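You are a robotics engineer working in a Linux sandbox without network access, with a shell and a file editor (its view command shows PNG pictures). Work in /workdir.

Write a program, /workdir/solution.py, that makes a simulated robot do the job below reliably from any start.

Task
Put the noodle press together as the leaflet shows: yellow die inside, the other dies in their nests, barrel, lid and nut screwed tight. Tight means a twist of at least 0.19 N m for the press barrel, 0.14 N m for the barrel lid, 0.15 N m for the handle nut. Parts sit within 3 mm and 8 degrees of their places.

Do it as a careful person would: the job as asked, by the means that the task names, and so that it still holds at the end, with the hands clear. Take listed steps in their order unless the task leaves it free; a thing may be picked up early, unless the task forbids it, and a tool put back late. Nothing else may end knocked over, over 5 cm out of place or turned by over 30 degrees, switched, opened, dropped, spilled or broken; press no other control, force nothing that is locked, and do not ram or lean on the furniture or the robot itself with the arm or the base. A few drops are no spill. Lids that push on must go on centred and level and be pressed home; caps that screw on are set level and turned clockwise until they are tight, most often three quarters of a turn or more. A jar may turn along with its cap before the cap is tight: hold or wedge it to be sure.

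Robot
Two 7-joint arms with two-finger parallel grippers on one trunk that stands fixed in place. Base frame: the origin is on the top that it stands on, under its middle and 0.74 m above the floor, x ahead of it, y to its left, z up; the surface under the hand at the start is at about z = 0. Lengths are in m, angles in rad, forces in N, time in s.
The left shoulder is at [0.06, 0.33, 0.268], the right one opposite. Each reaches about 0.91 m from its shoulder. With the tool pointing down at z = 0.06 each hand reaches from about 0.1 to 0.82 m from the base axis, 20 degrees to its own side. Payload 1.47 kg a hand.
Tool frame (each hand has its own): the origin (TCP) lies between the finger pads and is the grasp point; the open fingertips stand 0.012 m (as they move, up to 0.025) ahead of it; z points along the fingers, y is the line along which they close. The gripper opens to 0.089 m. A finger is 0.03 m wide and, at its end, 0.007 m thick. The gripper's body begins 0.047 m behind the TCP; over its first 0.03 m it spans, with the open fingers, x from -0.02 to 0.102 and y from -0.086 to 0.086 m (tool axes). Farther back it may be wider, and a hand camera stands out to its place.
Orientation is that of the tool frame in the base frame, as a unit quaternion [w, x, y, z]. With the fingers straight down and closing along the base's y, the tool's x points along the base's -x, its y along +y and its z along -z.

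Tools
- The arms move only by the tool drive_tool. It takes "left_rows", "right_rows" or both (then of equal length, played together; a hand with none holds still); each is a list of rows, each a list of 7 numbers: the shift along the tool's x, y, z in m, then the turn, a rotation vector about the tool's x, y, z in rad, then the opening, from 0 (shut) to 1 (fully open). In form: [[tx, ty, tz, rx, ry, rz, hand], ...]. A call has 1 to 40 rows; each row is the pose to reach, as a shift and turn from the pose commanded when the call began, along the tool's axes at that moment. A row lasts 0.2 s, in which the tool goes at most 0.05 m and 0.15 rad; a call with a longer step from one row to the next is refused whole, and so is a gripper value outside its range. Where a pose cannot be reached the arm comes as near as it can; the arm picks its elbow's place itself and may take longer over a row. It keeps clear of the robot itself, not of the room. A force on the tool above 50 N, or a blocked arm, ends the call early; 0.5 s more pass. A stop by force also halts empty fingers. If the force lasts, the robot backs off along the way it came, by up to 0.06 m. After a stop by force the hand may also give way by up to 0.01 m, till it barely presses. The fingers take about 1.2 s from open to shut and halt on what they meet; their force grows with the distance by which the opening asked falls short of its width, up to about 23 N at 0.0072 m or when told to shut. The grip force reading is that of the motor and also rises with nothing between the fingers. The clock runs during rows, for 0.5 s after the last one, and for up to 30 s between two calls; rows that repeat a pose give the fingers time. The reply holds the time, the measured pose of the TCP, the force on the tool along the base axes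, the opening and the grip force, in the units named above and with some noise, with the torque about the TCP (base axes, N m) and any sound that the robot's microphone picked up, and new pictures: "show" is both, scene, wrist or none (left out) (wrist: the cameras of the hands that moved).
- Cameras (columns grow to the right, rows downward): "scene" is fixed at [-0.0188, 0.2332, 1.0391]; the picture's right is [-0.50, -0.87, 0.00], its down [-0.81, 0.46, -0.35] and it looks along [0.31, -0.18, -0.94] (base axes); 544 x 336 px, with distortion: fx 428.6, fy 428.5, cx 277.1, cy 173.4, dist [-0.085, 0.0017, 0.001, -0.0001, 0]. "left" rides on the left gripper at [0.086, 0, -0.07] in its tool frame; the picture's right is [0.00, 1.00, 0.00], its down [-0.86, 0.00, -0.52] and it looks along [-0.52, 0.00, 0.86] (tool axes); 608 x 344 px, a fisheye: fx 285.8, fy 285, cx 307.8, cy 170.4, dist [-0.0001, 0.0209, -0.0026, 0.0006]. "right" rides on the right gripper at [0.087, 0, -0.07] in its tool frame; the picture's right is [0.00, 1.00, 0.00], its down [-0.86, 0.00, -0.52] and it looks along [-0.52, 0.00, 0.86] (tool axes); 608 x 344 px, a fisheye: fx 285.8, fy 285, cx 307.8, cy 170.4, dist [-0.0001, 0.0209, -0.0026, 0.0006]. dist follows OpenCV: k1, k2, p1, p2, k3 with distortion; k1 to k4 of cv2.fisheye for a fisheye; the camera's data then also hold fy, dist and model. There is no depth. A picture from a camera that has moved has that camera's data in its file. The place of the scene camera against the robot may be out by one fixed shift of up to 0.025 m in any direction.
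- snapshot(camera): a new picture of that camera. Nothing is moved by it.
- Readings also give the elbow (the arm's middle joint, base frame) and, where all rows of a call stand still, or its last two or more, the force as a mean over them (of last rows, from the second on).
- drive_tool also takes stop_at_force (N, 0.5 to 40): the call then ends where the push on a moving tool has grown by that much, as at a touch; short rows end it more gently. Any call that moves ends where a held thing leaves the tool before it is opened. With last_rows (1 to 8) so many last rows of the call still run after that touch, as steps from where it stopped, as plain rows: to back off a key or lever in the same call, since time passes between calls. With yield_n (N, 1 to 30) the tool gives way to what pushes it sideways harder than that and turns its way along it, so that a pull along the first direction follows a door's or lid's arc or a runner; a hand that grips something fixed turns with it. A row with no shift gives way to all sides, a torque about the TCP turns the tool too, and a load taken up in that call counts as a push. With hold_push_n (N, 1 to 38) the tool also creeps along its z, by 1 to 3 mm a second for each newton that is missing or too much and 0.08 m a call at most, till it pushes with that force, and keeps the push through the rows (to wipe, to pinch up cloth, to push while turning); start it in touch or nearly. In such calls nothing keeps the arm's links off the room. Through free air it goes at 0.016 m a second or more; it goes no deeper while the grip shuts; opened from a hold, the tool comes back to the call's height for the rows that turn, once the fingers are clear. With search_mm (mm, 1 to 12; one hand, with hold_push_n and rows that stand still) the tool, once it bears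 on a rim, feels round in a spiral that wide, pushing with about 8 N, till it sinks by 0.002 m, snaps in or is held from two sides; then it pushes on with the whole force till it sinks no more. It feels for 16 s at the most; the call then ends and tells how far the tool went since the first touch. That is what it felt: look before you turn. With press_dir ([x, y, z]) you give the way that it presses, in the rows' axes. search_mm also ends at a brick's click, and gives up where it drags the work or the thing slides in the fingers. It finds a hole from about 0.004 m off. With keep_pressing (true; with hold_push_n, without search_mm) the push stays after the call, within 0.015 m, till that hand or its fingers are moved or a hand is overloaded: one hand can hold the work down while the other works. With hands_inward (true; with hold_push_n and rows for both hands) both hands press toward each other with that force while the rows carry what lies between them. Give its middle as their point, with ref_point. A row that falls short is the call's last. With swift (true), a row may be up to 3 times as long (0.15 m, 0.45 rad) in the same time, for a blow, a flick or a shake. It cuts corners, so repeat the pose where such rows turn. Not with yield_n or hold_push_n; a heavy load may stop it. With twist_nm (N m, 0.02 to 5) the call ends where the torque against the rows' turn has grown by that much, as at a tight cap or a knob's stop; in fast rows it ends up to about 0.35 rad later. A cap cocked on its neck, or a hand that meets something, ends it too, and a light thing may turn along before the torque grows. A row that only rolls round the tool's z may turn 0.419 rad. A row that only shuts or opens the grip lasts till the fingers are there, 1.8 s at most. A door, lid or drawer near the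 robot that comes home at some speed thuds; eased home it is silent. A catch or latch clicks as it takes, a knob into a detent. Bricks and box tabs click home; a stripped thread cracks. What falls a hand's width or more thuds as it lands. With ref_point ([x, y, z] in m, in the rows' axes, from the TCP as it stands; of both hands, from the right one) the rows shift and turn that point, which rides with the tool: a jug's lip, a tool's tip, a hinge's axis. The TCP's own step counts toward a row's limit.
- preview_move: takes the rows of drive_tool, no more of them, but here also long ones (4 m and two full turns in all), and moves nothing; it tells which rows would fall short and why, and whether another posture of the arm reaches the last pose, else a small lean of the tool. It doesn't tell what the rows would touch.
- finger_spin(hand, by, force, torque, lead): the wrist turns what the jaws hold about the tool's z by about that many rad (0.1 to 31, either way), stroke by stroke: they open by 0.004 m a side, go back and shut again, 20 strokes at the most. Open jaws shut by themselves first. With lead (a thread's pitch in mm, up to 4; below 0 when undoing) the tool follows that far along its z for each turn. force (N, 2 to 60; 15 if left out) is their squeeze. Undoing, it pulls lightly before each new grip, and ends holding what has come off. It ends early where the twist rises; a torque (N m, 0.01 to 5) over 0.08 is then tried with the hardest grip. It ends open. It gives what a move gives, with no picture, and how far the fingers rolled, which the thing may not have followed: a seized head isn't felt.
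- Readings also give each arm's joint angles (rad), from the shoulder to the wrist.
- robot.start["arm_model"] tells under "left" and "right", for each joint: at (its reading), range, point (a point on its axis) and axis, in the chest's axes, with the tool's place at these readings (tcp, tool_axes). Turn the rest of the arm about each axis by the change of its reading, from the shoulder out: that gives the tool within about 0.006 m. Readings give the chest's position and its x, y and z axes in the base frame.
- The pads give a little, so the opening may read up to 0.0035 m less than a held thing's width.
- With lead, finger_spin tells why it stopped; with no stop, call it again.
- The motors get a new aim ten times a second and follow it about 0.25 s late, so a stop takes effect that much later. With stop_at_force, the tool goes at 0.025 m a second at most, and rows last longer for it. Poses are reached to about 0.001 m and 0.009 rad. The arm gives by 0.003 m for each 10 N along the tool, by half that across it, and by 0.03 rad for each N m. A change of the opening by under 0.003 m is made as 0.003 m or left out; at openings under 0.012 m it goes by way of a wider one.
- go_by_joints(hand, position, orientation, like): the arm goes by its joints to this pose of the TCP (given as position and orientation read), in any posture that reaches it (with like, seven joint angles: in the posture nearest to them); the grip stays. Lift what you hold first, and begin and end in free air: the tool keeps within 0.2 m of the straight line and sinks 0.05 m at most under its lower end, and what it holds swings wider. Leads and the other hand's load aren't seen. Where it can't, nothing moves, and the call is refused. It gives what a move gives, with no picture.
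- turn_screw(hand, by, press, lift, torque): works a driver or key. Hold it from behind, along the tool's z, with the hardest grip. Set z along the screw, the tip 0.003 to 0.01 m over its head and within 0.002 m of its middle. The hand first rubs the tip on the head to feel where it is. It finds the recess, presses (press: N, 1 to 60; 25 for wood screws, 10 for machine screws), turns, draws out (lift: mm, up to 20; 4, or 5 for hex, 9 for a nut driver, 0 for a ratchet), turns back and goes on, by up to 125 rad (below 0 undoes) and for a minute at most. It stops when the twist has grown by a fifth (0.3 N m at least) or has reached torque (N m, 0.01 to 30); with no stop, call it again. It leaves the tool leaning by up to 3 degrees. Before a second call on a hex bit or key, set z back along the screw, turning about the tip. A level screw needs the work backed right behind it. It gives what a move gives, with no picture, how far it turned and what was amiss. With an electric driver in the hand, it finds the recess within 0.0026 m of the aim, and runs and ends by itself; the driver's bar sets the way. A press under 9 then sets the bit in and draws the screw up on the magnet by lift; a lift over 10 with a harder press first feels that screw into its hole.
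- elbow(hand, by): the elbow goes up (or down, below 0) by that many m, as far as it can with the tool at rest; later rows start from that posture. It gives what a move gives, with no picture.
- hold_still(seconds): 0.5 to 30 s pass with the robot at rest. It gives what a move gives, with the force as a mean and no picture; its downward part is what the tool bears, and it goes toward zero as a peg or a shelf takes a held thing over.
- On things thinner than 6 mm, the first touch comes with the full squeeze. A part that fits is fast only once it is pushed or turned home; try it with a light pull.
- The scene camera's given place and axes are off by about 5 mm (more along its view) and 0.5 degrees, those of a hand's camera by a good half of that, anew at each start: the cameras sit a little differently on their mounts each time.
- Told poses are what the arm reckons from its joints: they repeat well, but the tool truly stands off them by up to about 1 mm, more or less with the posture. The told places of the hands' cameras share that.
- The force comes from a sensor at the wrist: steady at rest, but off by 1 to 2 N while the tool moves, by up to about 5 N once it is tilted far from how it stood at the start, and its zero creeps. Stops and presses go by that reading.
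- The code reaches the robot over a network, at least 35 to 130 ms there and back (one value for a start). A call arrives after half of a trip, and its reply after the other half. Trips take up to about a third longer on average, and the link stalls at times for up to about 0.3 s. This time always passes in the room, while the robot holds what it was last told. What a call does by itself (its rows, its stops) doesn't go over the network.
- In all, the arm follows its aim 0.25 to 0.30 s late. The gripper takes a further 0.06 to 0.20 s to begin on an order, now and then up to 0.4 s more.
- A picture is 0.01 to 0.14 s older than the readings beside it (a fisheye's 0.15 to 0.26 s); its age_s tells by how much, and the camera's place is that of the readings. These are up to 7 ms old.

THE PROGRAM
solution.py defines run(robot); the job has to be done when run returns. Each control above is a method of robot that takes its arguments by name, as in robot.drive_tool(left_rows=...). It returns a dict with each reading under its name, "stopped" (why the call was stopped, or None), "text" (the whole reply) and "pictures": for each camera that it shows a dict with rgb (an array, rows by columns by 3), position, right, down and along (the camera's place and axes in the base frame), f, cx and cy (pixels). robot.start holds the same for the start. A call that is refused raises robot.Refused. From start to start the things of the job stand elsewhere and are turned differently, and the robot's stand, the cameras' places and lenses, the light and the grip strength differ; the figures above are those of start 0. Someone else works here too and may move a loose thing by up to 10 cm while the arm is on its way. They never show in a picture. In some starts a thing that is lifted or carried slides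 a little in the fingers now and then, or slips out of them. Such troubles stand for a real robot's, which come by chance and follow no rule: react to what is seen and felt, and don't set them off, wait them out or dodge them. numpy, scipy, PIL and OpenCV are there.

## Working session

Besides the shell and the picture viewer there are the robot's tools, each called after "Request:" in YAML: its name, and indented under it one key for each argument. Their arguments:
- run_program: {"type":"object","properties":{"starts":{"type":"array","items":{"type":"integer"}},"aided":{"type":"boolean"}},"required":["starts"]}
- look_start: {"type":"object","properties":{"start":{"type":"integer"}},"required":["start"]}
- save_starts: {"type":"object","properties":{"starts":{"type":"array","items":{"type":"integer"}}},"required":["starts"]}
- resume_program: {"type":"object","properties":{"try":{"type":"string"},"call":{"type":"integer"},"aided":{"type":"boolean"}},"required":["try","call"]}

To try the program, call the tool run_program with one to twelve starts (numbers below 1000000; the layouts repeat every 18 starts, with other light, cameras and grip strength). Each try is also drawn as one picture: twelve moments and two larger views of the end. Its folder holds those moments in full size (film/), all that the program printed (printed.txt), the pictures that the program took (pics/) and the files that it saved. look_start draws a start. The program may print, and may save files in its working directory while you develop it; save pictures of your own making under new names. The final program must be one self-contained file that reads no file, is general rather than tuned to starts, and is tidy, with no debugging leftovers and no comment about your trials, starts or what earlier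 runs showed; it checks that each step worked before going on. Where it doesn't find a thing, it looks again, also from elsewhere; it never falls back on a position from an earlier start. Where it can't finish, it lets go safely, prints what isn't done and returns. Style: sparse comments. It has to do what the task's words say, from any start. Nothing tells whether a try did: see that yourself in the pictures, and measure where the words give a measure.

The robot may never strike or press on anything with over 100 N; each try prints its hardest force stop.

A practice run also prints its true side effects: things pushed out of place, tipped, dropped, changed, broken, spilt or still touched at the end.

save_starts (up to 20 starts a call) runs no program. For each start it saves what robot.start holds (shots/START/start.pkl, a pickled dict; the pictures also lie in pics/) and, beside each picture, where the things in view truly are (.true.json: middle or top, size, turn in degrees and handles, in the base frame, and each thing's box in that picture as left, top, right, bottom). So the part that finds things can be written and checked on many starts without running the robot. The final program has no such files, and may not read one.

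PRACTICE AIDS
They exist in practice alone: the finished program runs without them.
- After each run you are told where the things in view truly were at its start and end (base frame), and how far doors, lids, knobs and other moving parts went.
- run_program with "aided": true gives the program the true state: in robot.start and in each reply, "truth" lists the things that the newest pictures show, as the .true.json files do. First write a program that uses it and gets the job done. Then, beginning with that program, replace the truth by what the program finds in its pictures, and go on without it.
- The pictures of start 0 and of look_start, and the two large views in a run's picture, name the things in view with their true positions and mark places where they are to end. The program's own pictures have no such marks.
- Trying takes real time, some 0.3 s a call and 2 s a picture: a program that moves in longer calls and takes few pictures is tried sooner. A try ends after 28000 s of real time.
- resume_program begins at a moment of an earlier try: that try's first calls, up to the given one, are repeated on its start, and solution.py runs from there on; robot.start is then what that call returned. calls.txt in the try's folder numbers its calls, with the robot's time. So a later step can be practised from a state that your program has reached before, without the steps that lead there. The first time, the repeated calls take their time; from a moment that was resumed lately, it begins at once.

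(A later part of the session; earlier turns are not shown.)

```bash
cd /workdir && cat src/d_rig.py src/e_scene.py
```

```text
# ---------------------------------------------------------------- moving

class Slipped(Trouble):
    """What the hand held has left it."""


class NoWay(Trouble):
    """No free way was found; nothing has moved."""


class Refusal(Trouble):
    """The robot turned a call down."""


TRAVEL_HEIGHT, SELF_ROOM = 0.15, 0.028


class Spot:
    """A pose for one hand. `way` has the postures there and at `back` from it, between which the hand goes straight;
    `park` is the posture in which the other arm is to wait."""

    def __init__(self, hand, goal, back, way, park, cost, index):
        self.hand, self.goal, self.back, self.way, self.park, self.cost, self.index = hand, goal, back, way, park, cost, index


class Rig:
    """The robot, what is known of the things round it, and collision-free moves among them."""

    def __init__(self, robot):
        self.robot, self.state = robot, robot.start
        chest = np.array(self.state["chest position"])
        self.arms = {hand: Arm(self.state["arm_model"][hand], chest) for hand in HANDS}
        self.parks = {hand: self.joints(hand)[None] for hand in HANDS}
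        self.mounts = {hand: np.eye(4) for hand in HANDS}
        self.aim = {hand: self.tool(hand) for hand in HANDS}
        self.opening = {hand: self.width(hand) for hand in HANDS}
        self.held, self.way_out = dict.fromkeys(HANDS), dict.fromkeys(HANDS)
        self.things, self.walls = {}, []
        self.attempt = 0

    def tool(self, hand):
        T = pose(*self.state[hand + "_position"])
        T[:3, :3] = Rotation.from_quat(np.roll(self.state[hand + "_orientation"], -1)).as_matrix()
        return T

    def joints(self, hand):
        return np.array(self.state[hand + "_joint angles"])

    def width(self, hand):
        return min(self.state[hand + "_grip_width"], MAX_WIDTH)

    def solids(self, ignore=()):
        return [s for name, T in self.things.items() if name not in ignore for s in placed(SHAPES[name], T)]

    def load(self, hand):
        return load_of(self.width(hand), *self.held[hand] or ())

    def body(self, hand, q=None, load=None):
        """Spheres of an arm, for the other one to keep off; the fingers may come close."""
        q, load = self.joints(hand) if q is None else q, self.load(hand) if load is None else load
        load = load - np.outer(load[:, 2] > -0.035, (0, 0, 0, SELF_ROOM))
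        return np.concatenate(self.arms[hand].balls(np.atleast_2d(q), load), 1).reshape(-1, 4)

    def view(self, hand):
        """The hand's picture in the last reply."""
        own, far = (self.arms[h].balls(self.joints(h)[None], hand_balls(self.width(h))) for h in (hand, other(hand)))
        balls = np.vstack([np.concatenate(own[:2] + far, 1)[0], MAST, *(arm.column for arm in self.arms.values())])
        return View(self.state["pictures"][hand], self.mounts[hand], self.tool(hand), self.width(hand), balls)

    def look(self, hand):
        self.drive(hand, np.zeros((1, 6)), show="wrist")
        return self.view(hand)

    def clearance(self, hand, q, load, solids, others):
        """The least room between this arm and the table, the solids, the other spheres and itself."""
        upper, fore, end = self.arms[hand].balls(q, load)
        balls = np.concatenate([upper, fore, end], 1)
        table = balls[..., 2] + np.where(balls[..., 3] < 0.013, 0.02, -0.004)
        gap = (np.minimum(distance(solids + self.walls, balls[..., :3]), table) - balls[..., 3]).min(1)
        moving = balls[:, upper.shape[1]:]
        own = np.min([ball_gap(end, upper), ball_gap(end[:, 5:], fore[:, :-2]), ball_gap(moving, self.arms[hand].column),
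                      ball_gap(moving, self.arms[other(hand)].column), ball_gap(balls, others), ball_gap(balls, MAST) + 0.02], 0)
        return np.minimum(gap, 2 * (own - SELF_ROOM))

    def spots(self, hand, goals, back, load, ignore=(), costs=0.0, others=None, sweep=0.0):
        """The goals that this hand can reach along -back, and roll on from by `sweep`, with nothing in the way; the best first."""
        arm, goals = self.arms[hand], np.array(goals)
        backs = np.broadcast_to(back, (len(goals), 3))
        park = self.park_for(other(hand), goals[:, :3, 3].mean(0)) if others is None else None
        others = self.body(other(hand), park) if others is None else others
        solids = self.solids(ignore)
        costs = costs + 0.5 * self.attempt * arm.random.random(len(goals))
        tries = 5 + min(300 // len(goals), 80)
        q, there = arm.postures(goals, tries)
        index = np.repeat(np.arange(len(goals)), tries)
        room, slack, first = np.full(len(q), np.inf), np.full(len(q), np.inf), q
        for share in np.linspace(0, 1, 4):
            keep = there & (room > 0) & (np.minimum(slack, arm.slack(q)) > 0.1)
            q, first, index, room, slack = q[keep], first[keep], index[keep], room[keep], slack[keep]
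            if not len(q):
                return []
            q, there = arm.follow(shifted(goals[index], share * backs[index]), q, 6)
            for roll in np.linspace(0, sweep, 5) if sweep and not share else [0]:
                rolled = q + np.r_[np.zeros(6), roll * arm.roll_sense]
                slack = np.minimum(slack, arm.slack(rolled))
                room = np.minimum(room, self.clearance(hand, rolled, load, solids, others))
        cost = (costs[index] + 3 * np.exp(-room / 0.004) + np.exp(-room / 0.02) + 2 * np.exp(-slack / 0.2)
                + 0.15 * q[:, 2] ** 2 + 0.25 * q[:, 4] ** 2 + 0.5 * np.maximum(1.2 - q[:, 3], 0))
        return [Spot(hand, goals[index[k]], backs[index[k]], np.array([first[k], q[k]]), park, cost[k], index[k])
                for k in np.argsort(cost) if there[k] and room[k] > 0 and slack[k] > 0.1]

    def route(self, hand, goal):
        """Postures from here to the goal posture, with free straight joint moves between them."""
        arm, load, others = self.arms[hand], self.load(hand), self.body(other(hand))
        solids = self.solids()
        ends = np.array([self.joints(hand), goal])
        tools = arm.forward(ends)[0]
        end_room = self.clearance(hand, ends, load, solids, others)

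        def lowest(T):
            return (carry(T, load[:, :3])[..., 2] - load[:, 3]).min(1)

        def free(q):
            T = arm.forward(q)[0]
            away = T[:, None, :3, 3] - tools[:, :3, 3]
            needed = np.minimum((end_room + 0.3 * norm(away)).min(1), room) - 0.002
            height = np.minimum((lowest(tools) + norm(away[..., :2])).min(1), TRAVEL_HEIGHT) - 0.01
            return (self.clearance(hand, q, load, solids, others) > needed) & (lowest(T) > height)

        def joined(a, b):
            return free(np.linspace(a, b, int(np.abs((a - b) * (1, 1, 1, 1, 0.6, 0.6, 0.3)).max() / 0.03) + 2)).all()

        nodes = ends
        for count, room in ((0, 0.035), (40, 0.035), (60, 0.018), (150, 0.012)):
            nodes = np.vstack([nodes, arm.waypoints(ends, count)])
            path = shortest_path(nodes[free(nodes) | (np.arange(len(nodes)) < 2)], joined)
            if path:
                return path
        raise NoWay(f"no free way for the {hand} arm")

    def call(self, method, **arguments):
        try:
            self.state = getattr(self.robot, method)(**arguments)
        except self.robot.Refused as refusal:
            raise Refusal(str(refusal)) from refusal
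        for hand in HANDS:
            if self.held[hand] and self.width(hand) < self.opening[hand] + 0.002:
                name, self.held[hand] = self.held[hand][0], None
                self.aim[hand] = self.tool(hand)
                self.things[name] = pose(*self.aim[hand][:2, 3])
                raise Slipped(f"the {name} slipped out")
        return self.state["stopped"]

    def travel(self, hand, goal):
        """Go to a posture through free air, in legs short enough to stay on the planned way."""
        self.withdraw(hand)
        path = self.route(hand, goal)
        for a, b in zip(path, path[1:]):
            legs = int(np.ceil(np.abs((a - b) * (1, 1, 1, 1, 0.7, 0.7, 0.2)).max() / 0.7 - 0.01))
            for q in np.linspace(a, b, legs + 1)[1:]:
                stopped = self.leg(hand, q)
                planned, reached = self.arms[hand].forward(np.array([q, self.joints(hand)]))[1]
                if stopped or norm(planned - reached).max() > 0.06:
                    raise Trouble(f"the {hand} arm left its way ({stopped})")

    def leg(self, hand, q):
        way = self.arms[hand].forward(np.linspace(self.joints(hand), q, 41)[1:])[0]
        quaternion = np.roll(Rotation.from_matrix(way[-1, :3, :3]).as_quat(), 1)
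        try:
            stopped = self.call("go_by_joints", hand=hand, position=way[-1, :3, 3].tolist(),
                                orientation=quaternion.tolist(), like=q.tolist())
        except Refusal:
            # Joint moves keep wider of the robot than rows do.
            for part in (way[:20], way[20:]):
                stopped = self.drive(hand, [to_vector(T) for T in inverse(self.aim[hand]) @ part])
                if stopped:
                    break
            return stopped
        self.aim[hand] = self.tool(hand) if stopped else way[-1]
        return stopped

    def drive(self, hand, steps, **options):
        """Play (shift, turn) steps, given from the commanded pose."""
        rows = [[*map(float, step), self.opening[hand] / MAX_WIDTH] for step in steps]
        stopped = self.call("drive_tool", **{hand + "_rows": rows}, **options)
        astray = stopped or "hold_push_n" in options
        self.aim[hand] = self.tool(hand) if astray else self.aim[hand] @ from_vector(steps[-1])
        return stopped

    def line(self, hand, goal, step=0.03, touch=None):
        """Go straight to the goal; with `touch` (N), tell whether a touch ended the move."""
        options = {"stop_at_force": touch} if touch else {}
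        for allowed in (1, 2):
            move = to_vector(inverse(self.aim[hand]) @ goal)
            count = min(int(max(norm(move[:3]) / step, norm(move[3:]) / 0.12)) + 1, 40)
            stopped = self.drive(hand, np.linspace(0, 1, count + 1)[1:, None] * move, **options)
            if stopped and not touch:
                break
            miss = to_vector(inverse(self.tool(hand)) @ goal)
            if stopped or norm(miss[:3]) < 0.002 * allowed and norm(miss[3:]) < 0.02 * allowed:
                return bool(stopped)
            self.aim[hand] = self.tool(hand)
        raise Trouble(f"the {hand} hand fell short ({stopped})")

    def jaws(self, hand, width):
        self.opening[hand] = float(np.clip(width, 0, MAX_WIDTH))
        self.drive(hand, np.zeros((1, 6)))
        return self.width(hand)

    def go(self, spot):
        hand, idle = spot.hand, other(spot.hand)
        self.withdraw(hand)
        parked = np.abs(self.parks[idle] - self.joints(idle))[:, :6].max(1).min() < 0.15
        if spot.park is not None and not (parked and ball_gap(self.body(hand, spot.way), self.body(idle)) > 0.09):
            try:
                self.park(idle, spot.park)
            except NoWay:
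                self.park(hand)
                self.park(idle, spot.park)
        self.travel(hand, spot.way[1])
        self.way_out[hand] = spot.goal[:3, 3] + spot.back

    def withdraw(self, hand):
        """Back straight out to where the last approach began."""
        point, self.way_out[hand] = self.way_out[hand], None
        if point is not None and norm(point - self.aim[hand][:3, 3]) > 0.003:
            self.line(hand, shifted(self.aim[hand], point - self.aim[hand][:3, 3]))

    def choose_parks(self):
        """Each arm waits folded, out to its own side and off the wall."""
        for hand, arm in self.arms.items():
            bearings = np.radians([77, 95, 115, 135, 155, 172]) * np.sign(arm.base[1])
            q = np.vstack([arm.folded(bearings, radius, 0.38, 0) for radius in (0.3, 0.45)])
            room = self.clearance(hand, q, hand_balls(MAX_WIDTH), self.solids(), MAST)
            self.parks[hand] = q[room >= min(room.max(), 0.04)]

    def park_for(self, hand, point):
        """The first waiting posture that keeps well off the air over a point."""
        air = np.array([(*point[:2], z, 0) for z in np.arange(0.1, 0.6, 0.05)])
        gaps = ball_gap(np.concatenate(self.arms[hand].balls(self.parks[hand], self.load(hand)), 1), air)
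        return self.parks[hand][np.argmax(np.minimum(gaps, 0.2))]

    def park(self, hand, posture=None):
        """Go to this waiting posture, or else to the one with the most room."""
        if posture is None:
            room = self.clearance(hand, self.parks[hand], self.load(hand), [], self.body(other(hand)))
            posture = self.parks[hand][np.argmax(np.minimum(room, 0.1))]
        if np.abs(self.joints(hand) - posture)[:6].max() > 0.15:
            self.travel(hand, posture)


def other(hand):
    return HANDS[hand == "left"]


def shortest_path(stops, joined):
    """From the first of the postures to the second, over pairs that are `joined`; that is tried only when needed."""
    length = norm((stops[:, None] - stops) * (1, 1, 0.7, 0.7, 0.5, 0.5, 0.2)) + 0.1
    if len(stops) > 20:
        length = length ** 2
    tried = set()
    for _ in range(200):
        before = dijkstra(length, indices=0, return_predecessors=True)[1]
        if before[1] < 0:
            break
        path = [1]
        while path[0]:
            path.insert(0, before[path[0]])
        for a, b in set(zip(path, path[1:])) - tried:
            if not joined(stops[a], stops[b]):
                length[a, b] = length[b, a] = np.inf
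                break
            tried.add((a, b))
        else:
            for k in range(len(path) - 2, 0, -1):
                if joined(stops[path[k - 1]], stops[path[k + 1]]):
                    del path[k]
            return list(stops[path])
    return None


def load_of(width, name=None, grip=None):
    """Spheres of a hand and of the thing that it holds at the pose `grip`."""
    return np.vstack([hand_balls(width)] + ([balls_of(placed(SHAPES[name], grip))] if name else []))


# ---------------------------------------------------------------- knowing where things are

WHOLE_TABLE = (0.33, 0), (0.6, 0.9)


class Scene(Rig):
    """A rig that looks for the things and keeps track of them."""

    def __init__(self, robot):
        super().__init__(robot)
        self.press, self.handled, self.spread = ["stand"], set(), None

    def find(self, names, views, region=WHOLE_TABLE):
        """Note where the named things are in these views; gives those not seen."""
        beneath = ["rest"] * ("gasket" in names)
        looks = [look for look in LOOKS + HANDLED_LOOKS if look.name in names and (look in LOOKS or look.name in self.handled)]
        found = Plan(views, looks, *region).find(names, self.solids(names + beneath) + self.walls)
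        self.things.update(found)
        if "gasket" in found and found["gasket"][2, 3] > 0.01:
            x, y = found["gasket"][:2, 3]
            rest = best_fit(SHAPES["rest"], [pose(x, y, 0, yaw) for yaw in turns(32)[:16]], best_views(views, np.array([x, y, 0.01])),
                            ON_TABLE, self.solids(["rest"]))[0]
            self.things.update(rest=rest, gasket=aligned(found["gasket"], rest, 0))
        return [name for name in names if name not in found]

    def views_from(self, stations, hands=HANDS):
        """A picture from each station that an arm can reach; a station is a list of tool poses, any of which will do."""
        best = {}
        for hand in hands:
            for spot in self.spots(hand, np.concatenate(stations), np.zeros(3), self.load(hand)):
                station = spot.index // len(stations[0])
                best[station] = min(spot, best.get(station, spot), key=lambda s: s.cost)
        views = []
        for hand in hands:
            for station in sorted(k for k in best if best[k].hand == hand):
                try:
                    self.go(best[station])
                    views.append(self.look(hand))
                except Trouble as trouble:
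                    print("a viewpoint was left out:", trouble)
        return views

    def views_round(self, point, heights, hands=HANDS):
        """Pictures of one place, from as many sides as there are heights."""
        return self.views_from([[downward((*point[:2], z), side + turn) for turn in (0, -0.4, 0.4)]
                                for side, z in zip(turns(len(heights)), heights)], hands)

    def views_of_table(self, rows):
        """Pictures from rows (distance before the leaflet, places along the table, heading, lean)."""
        return self.views_from([[self.things["leaflet"] @ downward((along, -before - shift, 0.33), heading, lean) for shift in (0, -0.05, 0.05)]
                                for before, places, heading, lean in rows for along in places])

    def note_wall(self, views):
        """The leaflet stands with its back to the wall."""
        self.walls = []
        if self.find(["leaflet"], views):
            return False
        self.walls = placed(BEHIND_LEAFLET, self.things["leaflet"])
        self.choose_parks()
        return True

    def find_wall(self):
        """Until the wall is known, the hands only rise, draw in and turn on the spot."""
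        views = [self.view(hand) for hand in HANDS]
        for turn in (0, 0.7, -1.4):
            for hand in HANDS:
                self.jaws(hand, 0)
                tool = self.aim[hand]
                inward = self.arms[hand].base - tool[:2, 3]
                shift = np.r_[inward * max(1 - 0.36 / norm(inward), 0), max(0.36 - tool[2, 3], 0)]
                self.line(hand, shifted(tool, shift) @ pose(yaw=turn))
                views.append(self.look(hand))
            if self.note_wall(views):
                return views
        raise Trouble("the leaflet is not to be seen")

    def calibrate(self):
        """Correct each camera's mount from pictures of the stand; gives those pictures."""
        views = []
        for hand in HANDS[::-1]:
            own = self.views_round(self.things["stand"][:3, 3], (0.18, 0.25, 0.18, 0.25), [hand])
            if len(own) > 1:
                fit(SHAPES["stand"], self.things["stand"], own, (0.01, 0.01, 0.0005, 0.002, 0.002, 0.05),
                    reaches=(8, 5, 3, 2, 1.5), mount=self.mounts[hand])
            views += own
        if views:
            self.things["stand"] = fit(SHAPES["stand"], self.things["stand"], views, ON_TABLE)[0]
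        return views

    def sweeps(self):
        """Pictures of the whole table, then of its borders."""
        places = np.array([-0.42, -0.14, 0.14, 0.42])
        yield self.views_of_table([(0.3, places, 0, 0.35), (0.3, places[::-1], PI, 0.35), (0.3, (-0.2, 0.2), -PI / 2, 0.2)])
        yield self.views_of_table([(0.15, 1.4 * places, PI / 2, 0.3), (0.5, 1.4 * places[::-1], -PI / 2, 0.4), (0.7, places, 0, 0.4)])

    def survey(self, names):
        views = self.find_wall()
        for more in self.sweeps():
            views += more
            if "stand" not in self.things and not self.find(["stand"], views):
                views += self.calibrate()
                self.things["leaflet"] = fit(SHAPES["leaflet"], self.things["leaflet"], views, ON_TABLE)[0]
            if "stand" in self.things and not self.find([name for name in names if name not in self.things], views):
                break
        if "stand" not in self.things:
            raise Trouble("the stand is not to be seen")
        self.spread = Delaunay([T[:2, 3] for T in self.things.values()] + [arm.base for arm in self.arms.values()])

    def loose(self):
        return [name for name in self.things if name not in ("leaflet", "rest", *self.press)]

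    def find_near(self, name, views):
        """Whether the views show a thing round where it was; its neighbours may have moved too."""
        last = self.things[name][:2, 3]
        near = {other for other in self.loose() if norm(self.things[other][:2, 3] - last) < 0.2}
        return name not in self.find(sorted(near | {name}), views, (last, (0.3, 0.3)))

    def find_anywhere(self, name):
        views = []
        for more in self.sweeps():
            views += more
            if name not in self.find(sorted({name, *self.loose()}), views):
                return
        raise Trouble(f"the {name} is not to be seen")

    def find_press(self):
        """Find the stand anew, and with it what has been built on it."""
        before = self.things["stand"]
        views = self.views_round(before[:3, 3], (0.33,) * 4)
        built = {name: self.things.pop(name) for name in self.press[1:]}
        try:
            if not self.find_near("stand", views):
                self.find_anywhere("stand")
        finally:
            self.things.update({name: self.things["stand"] @ inverse(before) @ T for name, T in built.items()})

    def free_places(self, name, near, radius):
        """Points on the table with room for a thing, the nearest first."""
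        points = np.dstack(np.meshgrid(np.arange(0.16, 0.6, 0.03), np.arange(-0.6, 0.6, 0.03), 0.005)).reshape(-1, 3)
        room = distance(self.solids([name]) + self.walls, points) - radius
        reach = np.min([norm(points[:, :2] - arm.base) for arm in self.arms.values()], 0)
        cost = norm(points - near) + 0.4 * np.exp(-room / 0.04) + 2 * np.maximum(0.33 - reach, 0)
        usable = (room > 0.02) & (reach > 0.22) & (self.spread.find_simplex(points[:, :2]) >= 0)
        places = []
        for point in points[usable][np.argsort(cost[usable])]:
            if all(norm(point[:2] - place) > 0.08 for place in places):
                places.append(point[:2])
        return places
```

```bash
cd /workdir && cat src/f_job.py
```

```text
# ---------------------------------------------------------------- the parts

class Part:
    """Given in mm: its width between the pads and the height of the fingertips over its foot, then the height of its foot
    where it meets the press, where lowering it ends, and where it belongs. A thread has a lead and a twist (N m) to reach."""

    def __init__(self, name, width, tips, entry, stop, home, place=(0, RING_Y), period=0.0, lead=0, twist=0.0,
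                 headings=turns(16), aside=0.0, spare=20.0, squeeze=8.0, play=2.0):
        self.name, self.shape, self.period, self.lead, self.twist, self.headings = name, SHAPES[name], period, lead, twist, headings
        self.width, self.tips, self.entry, self.stop, self.home, self.aside, self.play = np.array([width, tips, entry, stop, home, aside, play]) / 1000
        self.open, self.shut = (width + spare) / 1000, (width - squeeze) / 1000
        self.place = np.array(place) / 1000
        self.hull = np.vstack([np.zeros(3)] + [solid.corners() for solid in self.shape])
        self.length, self.radius = self.hull[:, 2].max(), norm(self.hull[:, :2]).max()

    def middle(self, T):
        return T[:3, 3] + self.length / 2 * T[:3, 2]

    def heights(self, T):
        return carry(T, self.hull)[:, 2]

    def settled(self, T, point):
        """T, tipped the short way to stand or lie on the table at a point."""
        axis = np.cross(T[:3, 2], (0, 0, 1))
        T = from_vector(np.r_[0, 0, 0, axis / (norm(axis) + 1e-9) * wrap(tilt_of(T), PI / 2)]) @ T
        return shifted(T, np.r_[point[:2] - self.middle(T)[:2], -self.heights(T).min()])

    def grips(self, T, leans):
        """Poses in the hand that it may get when it is taken from T."""
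        reach = reach_of_tips(self.width)
        if abs(T[2, 2]) < 0.7:
            point, heading = T[:3, 3] + min(self.length / 2, 0.045) * T[:3, 2], np.arctan2(T[1, 2], T[0, 2])
            tools = [downward(point, heading + turn, lean) @ pose(z=min(self.length / 3, 0.014) - reach) for turn in (0, PI) for lean in leans]
            tools = [raised(tool, max(0.002 - carry(tool, np.array([(-0.015, 0, reach), (0.015, 0, reach)]))[:, 2].min(), 0)) for tool in tools]
        else:
            foot = pose(*self.middle(T) - (0, 0, self.length / 2), yaw_of(T))
            tools = [foot @ downward((0, 0, self.tips), heading, lean) @ pose(0.013 * np.sign(lean), aside, -reach)
                     for heading in self.headings for aside in {self.aside, -self.aside} for lean in ([0] if self.aside else leans)]
        return inverse(np.array(tools)) @ T


PARTS = [
    *(Part(name, 50.8, 3, 16, 12.5, 10, (k * NEST_PITCH, NEST_Y)) for k, name in zip((-1, 0, 1), DIES)),
    Part("holder", 58.8, 17, 73, 64, 64, period=PI),
    Part("yellow die", 50.8, 5, 94, 89, 72),
    Part("gasket", 8.4, 0, 94, 94, 81, aside=21.1, spare=7.6, squeeze=8.4),
    Part("barrel", 50.8, 48, 94, 94, 86, lead=3, twist=0.33, spare=24),
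    Part("plunger", 12, 95, 166, 81, 81, spare=28),
    Part("lid", 58, 7, 213, 161, 153, lead=3, twist=0.3, play=4),
    Part("buffer ring", 28, 3, 213, 186, 171, squeeze=6, play=17),
    Part("handle", 24, 3, 213, 187, 187, period=PI, headings=(0, PI)),
    Part("nut", 25.6, 4, 213, 209, 203, lead=1, twist=0.22),
]
GASKET, BARREL, HANDLE, NUT = (PARTS[k] for k in (5, 6, 10, 11))
LEANS = np.radians([0, 22, -22, 40, -37, 52, -50])
STROKE = 5 * PI / 8
NO_PLAN = np.inf, None, None, None
PLAIN_SIGHT = 0.3


def best_of(spots):
    """The best spot for each hand and goal, in order."""
    best = {}
    for spot in sorted(spots, key=lambda s: s.cost):
        best.setdefault((spot.hand, spot.index), spot)
    return list(best.values())


def cheapest(*plans):
    return min(plans, key=lambda plan: plan[0])


def way_back(tools):
    return np.array([0, 0, 0.15]) - 0.1 * tools[..., :3, 2] * (1, 1, 0)


# ---------------------------------------------------------------- taking things from the table

class Fetcher(Scene):
    """Picks parts up and puts them down."""

    def picks(self, part, T, leans):
        """Spots from which to take the part at T, each with the grip that it gives."""
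        grips = part.grips(T, leans)
        tools = T @ inverse(grips)
        ignore = [part.name, "rest"] if part is GASKET and T[2, 3] > 0.012 else [part.name]
        costs = np.arccos(np.clip(-tools[:, 2, 2], 0, 1)) * (tilt_of(T) < 0.7)
        spots = best_of(s for hand in HANDS for s in self.spots(hand, tools, way_back(tools), load_of(part.open), ignore, costs))
        return [(spot, grips[spot.index]) for spot in spots]

    def rests(self, part, hand, grip, point):
        """Spots that set the part down at a point of the table; upright costs least."""
        ways = (part.settled(downward((0, 0, 0), 0, lean) @ grip, np.zeros(2)) for lean in (-0.5, 0.5))
        ways = {round(tilt_of(T) / (PI / 2)): T for T in ways}
        tools = np.array([pose(*point, 0.006, yaw) @ T @ inverse(grip) for T in ways.values() for yaw in turns(16)])
        return self.spots(hand, tools, way_back(tools), load_of(part.open), [part.name], 4.0 * np.repeat(list(ways), 16))

    def sight(self, hand, part):
        """Look at a part that lies under the hand. After a search for it, a poor view is let pass."""
        before = self.things[part.name]
        T, support = best_fit(part.shape, [before], [self.look(hand)], ON_TABLE, self.solids([part.name]))
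        if support > PLAIN_SIGHT:
            self.things[part.name] = aligned(T, before, part.period)
        elif not self.attempt:
            raise Trouble(f"the {part.name} is not where it was")
        return self.things[part.name]

    def pick(self, part, spot, grip):
        hand = spot.hand
        self.withdraw(hand)
        self.jaws(hand, part.open)
        self.go(spot)
        T = self.sight(hand, part)
        goal = T @ inverse(grip)
        above = part.heights(T).max() + 0.05 - goal[2, 3]
        self.line(hand, shifted(goal, spot.back * above / spot.back[2]), touch=10)
        T = self.sight(hand, part)
        goal = T @ inverse(grip)
        if part.tips:
            self.line(hand, goal, 0.005, touch=8)
        else:
            self.line(hand, raised(goal, -0.003), 0.003, touch=2.5)
        if self.tool(hand)[2, 3] > goal[2, 3] + 0.002:
            raise Trouble(f"the fingers met something on the way to the {part.name}")
        excess = self.jaws(hand, part.shut) - part.width
        if not -min(part.width / 6, 0.004) < excess < 0.005:
            raise Trouble(f"the fingers did not close on the {part.name}")
        # Only the knurled half, which belongs at the bottom, is this wide.
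        if part is BARREL and tilt_of(T) < 0.1 and excess > 0.002:
            T = T @ pose(z=part.length, roll=PI)
        self.handled.add(part.name)
        del self.things[part.name]
        self.held[hand] = part.name, shifted(inverse(self.tool(hand)) @ T, (0, (inverse(goal) @ self.tool(hand))[1, 3], 0))
        self.withdraw(hand)

    def release(self, hand, part, T):
        self.held[hand], self.things[part.name] = None, T
        self.jaws(hand, min(part.open, part.width + 0.008))

    def put_down(self, part, spot):
        hand, grip = spot.hand, self.held[spot.hand][1]
        self.go(spot)
        if self.line(hand, raised(spot.goal, 0.025), touch=10):
            raise Trouble(f"the {part.name} met something over the table")
        self.line(hand, raised(spot.goal, -0.012), 0.003, touch=4)
        T = self.tool(hand) @ grip
        self.release(hand, part, part.settled(T, part.middle(T)))
        self.jaws(hand, part.open)
        self.withdraw(hand)


# ---------------------------------------------------------------- building the press

class Job(Fetcher):

    def __init__(self, robot):
        super().__init__(robot)
        self.handle_turn, self.done = 0.0, []

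    def target(self, part, height):
        return self.things["stand"] @ pose(*part.place, height, self.handle_turn * (part is HANDLE))

    def seats(self, part, hand, grip, others=None):
        """Spots that lower the part into its place."""
        T = self.target(part, part.stop + 0.006)
        tools = np.array([T @ pose(yaw=yaw) @ inverse(grip) for yaw in turns(2 if part.period else 16)])
        if tools[0, 2, 2] > -0.98:
            return []
        return self.spots(hand, tools, (0, 0, max(part.entry + 0.035, 0.15) - part.stop), load_of(part.open), [part.name],
                          others=others, sweep=STROKE * bool(part.lead or part is HANDLE))

    def plan(self, part, T):
        """The cheapest pick after which the same hand can lower the part into its place."""
        tried, best = set(), NO_PLAN
        for spot, grip in self.picks(part, T, [0]) if tilt_of(T) < 0.07 else []:
            key = spot.hand, spot.index if part.period else grip[1, 3] > 0.01
            if key not in tried and spot.cost < best[0] - 0.7:
                tried.add(key)
                for seat in self.seats(part, spot.hand, grip)[:1]:
                    best = cheapest(best, (spot.cost + seat.cost, spot, grip, None))
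        return best

    def detour(self, part, T, picks):
        """The cheapest way from one of these picks to a better place on the table, and on from there:
        its cost, the spot and grip to take the part, and the spot to set it down."""
        radius = part.radius if tilt_of(T) < 0.7 else max(part.radius, part.length / 2)
        best, fallback = NO_PLAN, 20
        for number, point in enumerate(self.free_places(part.name, T[:3, 3], radius)[:12] if picks else []):
            if best[0] < 1.5 + number:
                break
            later = 1 + min(self.plan(part, pose(*point))[0], fallback)
            for spot, grip in picks:
                for rest in self.rests(part, spot.hand, grip, point)[:1] if later + spot.cost < best[0] else []:
                    best = cheapest(best, (later + spot.cost + rest.cost, spot, grip, rest))
        return best

    def fetch(self, part):
        """Get the part into a hand that can bring it to its place."""
        for _ in range(5):
            T = self.things[part.name]
            plan = self.plan(part, T)
            if plan[0] > 3:
                picks = self.picks(part, T, LEANS)
                picks = [pick for hand in HANDS for pick in [p for p in picks if p[0].hand == hand][:4 if tilt_of(T) < 0.7 else 14]]
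                plan = cheapest(plan, self.detour(part, T, picks))
            _, spot, grip, rest = plan
            if not spot:
                break
            self.pick(part, spot, grip)
            if not rest:
                return spot.hand
            self.put_down(part, rest)
        raise Trouble(f"no hand gets at the {part.name}")

    def set_aside(self, hand, part):
        """Put down what the hand holds."""
        grip = self.held[hand][1]
        rest = self.detour(part, self.tool(hand) @ grip, [(Spot(hand, *[None] * 4, 0, 0), grip)])[3]
        if not rest:
            raise Trouble(f"there is no place to put the {part.name} down")
        self.put_down(part, rest)

    def sight_press(self, views, part, blockers):
        """Correct the place of the press from views of where this part goes; tells whether it shows plainly."""
        T = self.target(part, part.entry)
        shape = placed([s for name in self.press if name != part.name for s in placed(SHAPES[name], self.things[name])], inverse(T))
        seen, support = best_fit(shape, [T], views, (0.002, 0.002, 0, 0, 0, 0.01), blockers)
        if support > PLAIN_SIGHT:
            self.things.update({name: seen @ inverse(T) @ self.things[name] for name in self.press})
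        return support > PLAIN_SIGHT

    def sight_grip(self, hand, part, view):
        """The pose of the part in the hand."""
        tool = self.tool(hand)
        T, support = best_fit(part.shape, [tool @ self.held[hand][1]], [view], (0.0015, 0.0003, 0.0002, 0.002, 0.003, 0.04), axes=tool[:3, :3])
        if support < PLAIN_SIGHT and self.attempt < 2:
            raise Trouble(f"the {part.name} has slid in the fingers")
        return T

    def insert(self, hand, part):
        spots = self.seats(part, hand, self.held[hand][1])
        if not spots:
            raise Trouble(f"the {hand} hand cannot bring the {part.name} to its place")
        self.go(spots[0])
        if self.line(hand, raised(spots[0].goal, part.entry + 0.03 - part.stop), touch=10):
            raise Trouble(f"the {part.name} met something over the press")
        view = self.look(hand)
        T = self.sight_grip(hand, part, view)
        if not self.sight_press([view], part, placed(part.shape, T)) and not self.press_doubted:
            self.press_doubted = True
            raise Trouble("the press is not where it was")
        target = aligned(self.target(part, part.stop), T, part.period)
        goal = target @ inverse(pose(*T[:3, 3], yaw_of(T))) @ self.tool(hand)
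        self.line(hand, raised(goal, part.entry - part.stop + 0.008), touch=8)
        for searches in itertools.count():
            self.line(hand, raised(goal, -0.004), 0.003, touch=4)
            high = self.tool(hand)[2, 3] - goal[2, 3]
            if high < part.play:
                break
            if searches > 2 * (part is HANDLE):
                raise Trouble(f"the {part.name} does not go in")
            if part is HANDLE and high < 0.02:
                self.find_square(hand)
            else:
                self.drive(hand, np.zeros((2, 6)), hold_push_n=5, search_mm=3)
            goal[:2, 3] = self.tool(hand)[:2, 3]
        self.line(hand, raised(self.aim[hand], 0.001))
        self.release(hand, part, self.target(part, part.stop if part.lead else part.home))
        self.withdraw(hand)

    def find_square(self, hand):
        """Turn the handle, pressing lightly, till it has passed a square's quarter turn; then turn it back with the plunger."""
        before = self.aim[hand]
        self.drive(hand, np.outer(np.arange(1, 41), (0, 0, 0, 0, 0, 0.042)), hold_push_n=3)
        self.line(hand, shifted(before, self.tool(hand)[:3, 3] - before[:3, 3]))

    def seen_in_place(self, part, height, views):
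        """The part's pose, if the views show it in its place with its foot at this height."""
        if views and self.sight_press(views, part, placed(part.shape, self.target(part, height))):
            target = self.target(part, height)
            T, support = best_fit(part.shape, [target], views, (0.0015, 0.0015, 0, 0, 0, 0.04), self.solids([part.name]))
            if support > 0.36 and norm((T - target)[:2, 3]) < 0.004:
                self.things[part.name] = target
                if part.name not in self.press:
                    self.press.append(part.name)
                return T
        return None

    def check(self, hand, part, height):
        T = self.seen_in_place(part, height, [self.look(hand)])
        if T is None:
            if part.name in self.press:
                self.press.remove(part.name)
            raise Trouble(f"the {part.name} does not seem to sit in its place")
        return T

    def turners(self, part, hands=HANDS, others=None):
        grip = part.grips(np.eye(4), [0])[0]
        return best_of(spot for hand in hands for spot in self.seats(part, hand, grip, others))

    def holds(self, headings):
        """The best pair of spots: one hand takes an end of the handle, level and along a heading, and the other the nut."""
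        axis = self.target(HANDLE, HANDLE.home + 0.008)[:3, 3]
        tools = np.array([downward(axis, heading, -PI / 2) @ pose(z=-0.063) for heading in headings])
        costs = 0.3 * (np.abs(wrap(headings - yaw_of(self.things["stand"]), PI)) > 0.01)
        load, pairs = load_of(0.05), []
        for hold in best_of(s for hand in HANDS for s in self.spots(hand, tools, -0.06 * tools[:, :3, 2], load, ["handle", "nut"], costs)):
            if len(pairs) < 4:
                others = self.body(hold.hand, hold.way, load)
                pairs += [(hold, turner) for turner in self.turners(NUT, [other(hold.hand)], others)[:1]]
        if not pairs:
            raise Trouble("no hand can hold the handle")
        return min(pairs, key=lambda pair: pair[0].cost + pair[1].cost)

    def choose_handle_turn(self):
        turn = turns(24)
        self.handle_turn = turn[self.holds(yaw_of(self.things["stand"]) + turn)[0].index] % PI

    def stroke(self, hand, angle, **options):
        """Turn what is between the jaws clockwise, and roll back with them open; tells whether the twist ended it."""
        before = self.aim[hand]
        stopped = self.call("finger_spin", hand=hand, by=angle, force=20, **options)
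        self.aim[hand], self.opening[hand] = self.tool(hand), self.width(hand)
        self.line(hand, raised(before, self.aim[hand][2, 3] - before[2, 3]))
        if stopped and "twist" not in stopped:
            raise Trouble(f"turning failed: {stopped}")
        return bool(stopped)

    def tighten(self, part):
        hold, spot = self.holds(yaw_of(self.things["handle"]) + turns(2)) if part is NUT else (None, None)
        spot = spot or next(iter(self.turners(part)), None)
        if not spot:
            raise Trouble(f"no hand can turn the {part.name}")
        hand = spot.hand
        if hold:
            self.jaws(hold.hand, 0.05)
            self.go(hold)
            if self.line(hold.hand, hold.goal, 0.005, touch=6) or self.jaws(hold.hand, HANDLE.shut) < 0.02:
                raise Trouble("the fingers did not close on the handle")
        self.withdraw(hand)
        self.jaws(hand, part.open)
        self.go(spot)
        T = self.check(hand, part, self.things[part.name][2, 3])
        if self.line(hand, shifted(spot.goal, T[:3, 3] - (*spot.goal[:2, 3], part.stop + 0.006)), 0.005, touch=6):
            raise Trouble(f"the fingers met something on the way to the {part.name}")
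        sink = part.lead / 1000 * STROKE / (2 * PI)
        for _ in range(int((part.stop - part.home) / sink) + 8):
            if self.stroke(hand, STROKE, torque=part.twist, lead=part.lead) and self.stroke(hand, 1.0, torque=part.twist, lead=part.lead):
                break
            self.things[part.name] = self.target(part, max(self.things[part.name][2, 3] - sink, part.home))
        else:
            raise Trouble(f"the {part.name} does not get tight")
        if hold:
            self.jaws(hold.hand, 0.05)
            self.withdraw(hold.hand)
            if self.handle_turn > 0.1:
                for _ in range(2):
                    self.stroke(hand, self.handle_turn / 2)
                self.handle_turn = 0.0
                self.things["handle"] = self.target(HANDLE, HANDLE.home)
        self.withdraw(hand)
        self.check(hand, part, part.home)

    def let_go(self, part):
        """Free both hands, and get them clear."""
        for hand in HANDS:
            if self.way_out[hand] is not None and not self.held[hand]:
                self.jaws(hand, max(part.open, self.width(hand) + 0.008 * (part is NUT)))
            self.withdraw(hand)
        for hand in HANDS:
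            if self.held[hand]:
                self.set_aside(hand, part)

    def search(self, part):
        """Look for a part round where it was, in its place, and then everywhere."""
        if part.name in self.things:
            last = self.things[part.name][:3, 3]
            views = self.views_round(last, (0.27 + last[2] * 0.6,) * 3)
            if self.find_near(part.name, views):
                return
            if norm((last - self.target(part, 0)[:3, 3])[:2]) < 0.06:
                for height in (part.stop, part.home) if part.lead else (part.home,):
                    if self.seen_in_place(part, height, views) is not None:
                        return
        self.find_anywhere(part.name)

    def mount(self, part):
        """One attempt at a step of the leaflet; a later one first sets right what went wrong."""
        if self.attempt:
            in_hand = any(self.held.values())
            self.let_go(part)
            if self.press_doubted:
                self.find_press()
            if not in_hand and part.name not in self.press:
                self.search(part)
        elif part.name not in self.things:
            self.search(part)
        if part.name not in self.press:
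            if part is HANDLE:
                self.choose_handle_turn()
            hand = self.fetch(part)
            self.insert(hand, part)
            self.check(hand, part, part.stop if part.lead else part.home)
        if part.lead:
            self.tighten(part)

    def work(self):
        self.survey([part.name for part in PARTS])
        for part in PARTS:
            self.press_doubted = False
            for self.attempt in range(8):
                if attempted(self.mount, part):
                    self.done.append(part.name)
                    break
            else:
                return self.let_go(part)


def attempted(step, *arguments):
    try:
        step(*arguments)
    except Trouble as trouble:
        print(trouble)
        return False
    return True


def run(robot):
    job = Job(robot)
    attempted(job.work)
    for hand in 2 * HANDS:
        attempted(job.park, hand)
    missing = [part.name for part in PARTS if part.name not in job.done]
    print("not done: " + ", ".join(missing) if missing else "the press is put together")
```

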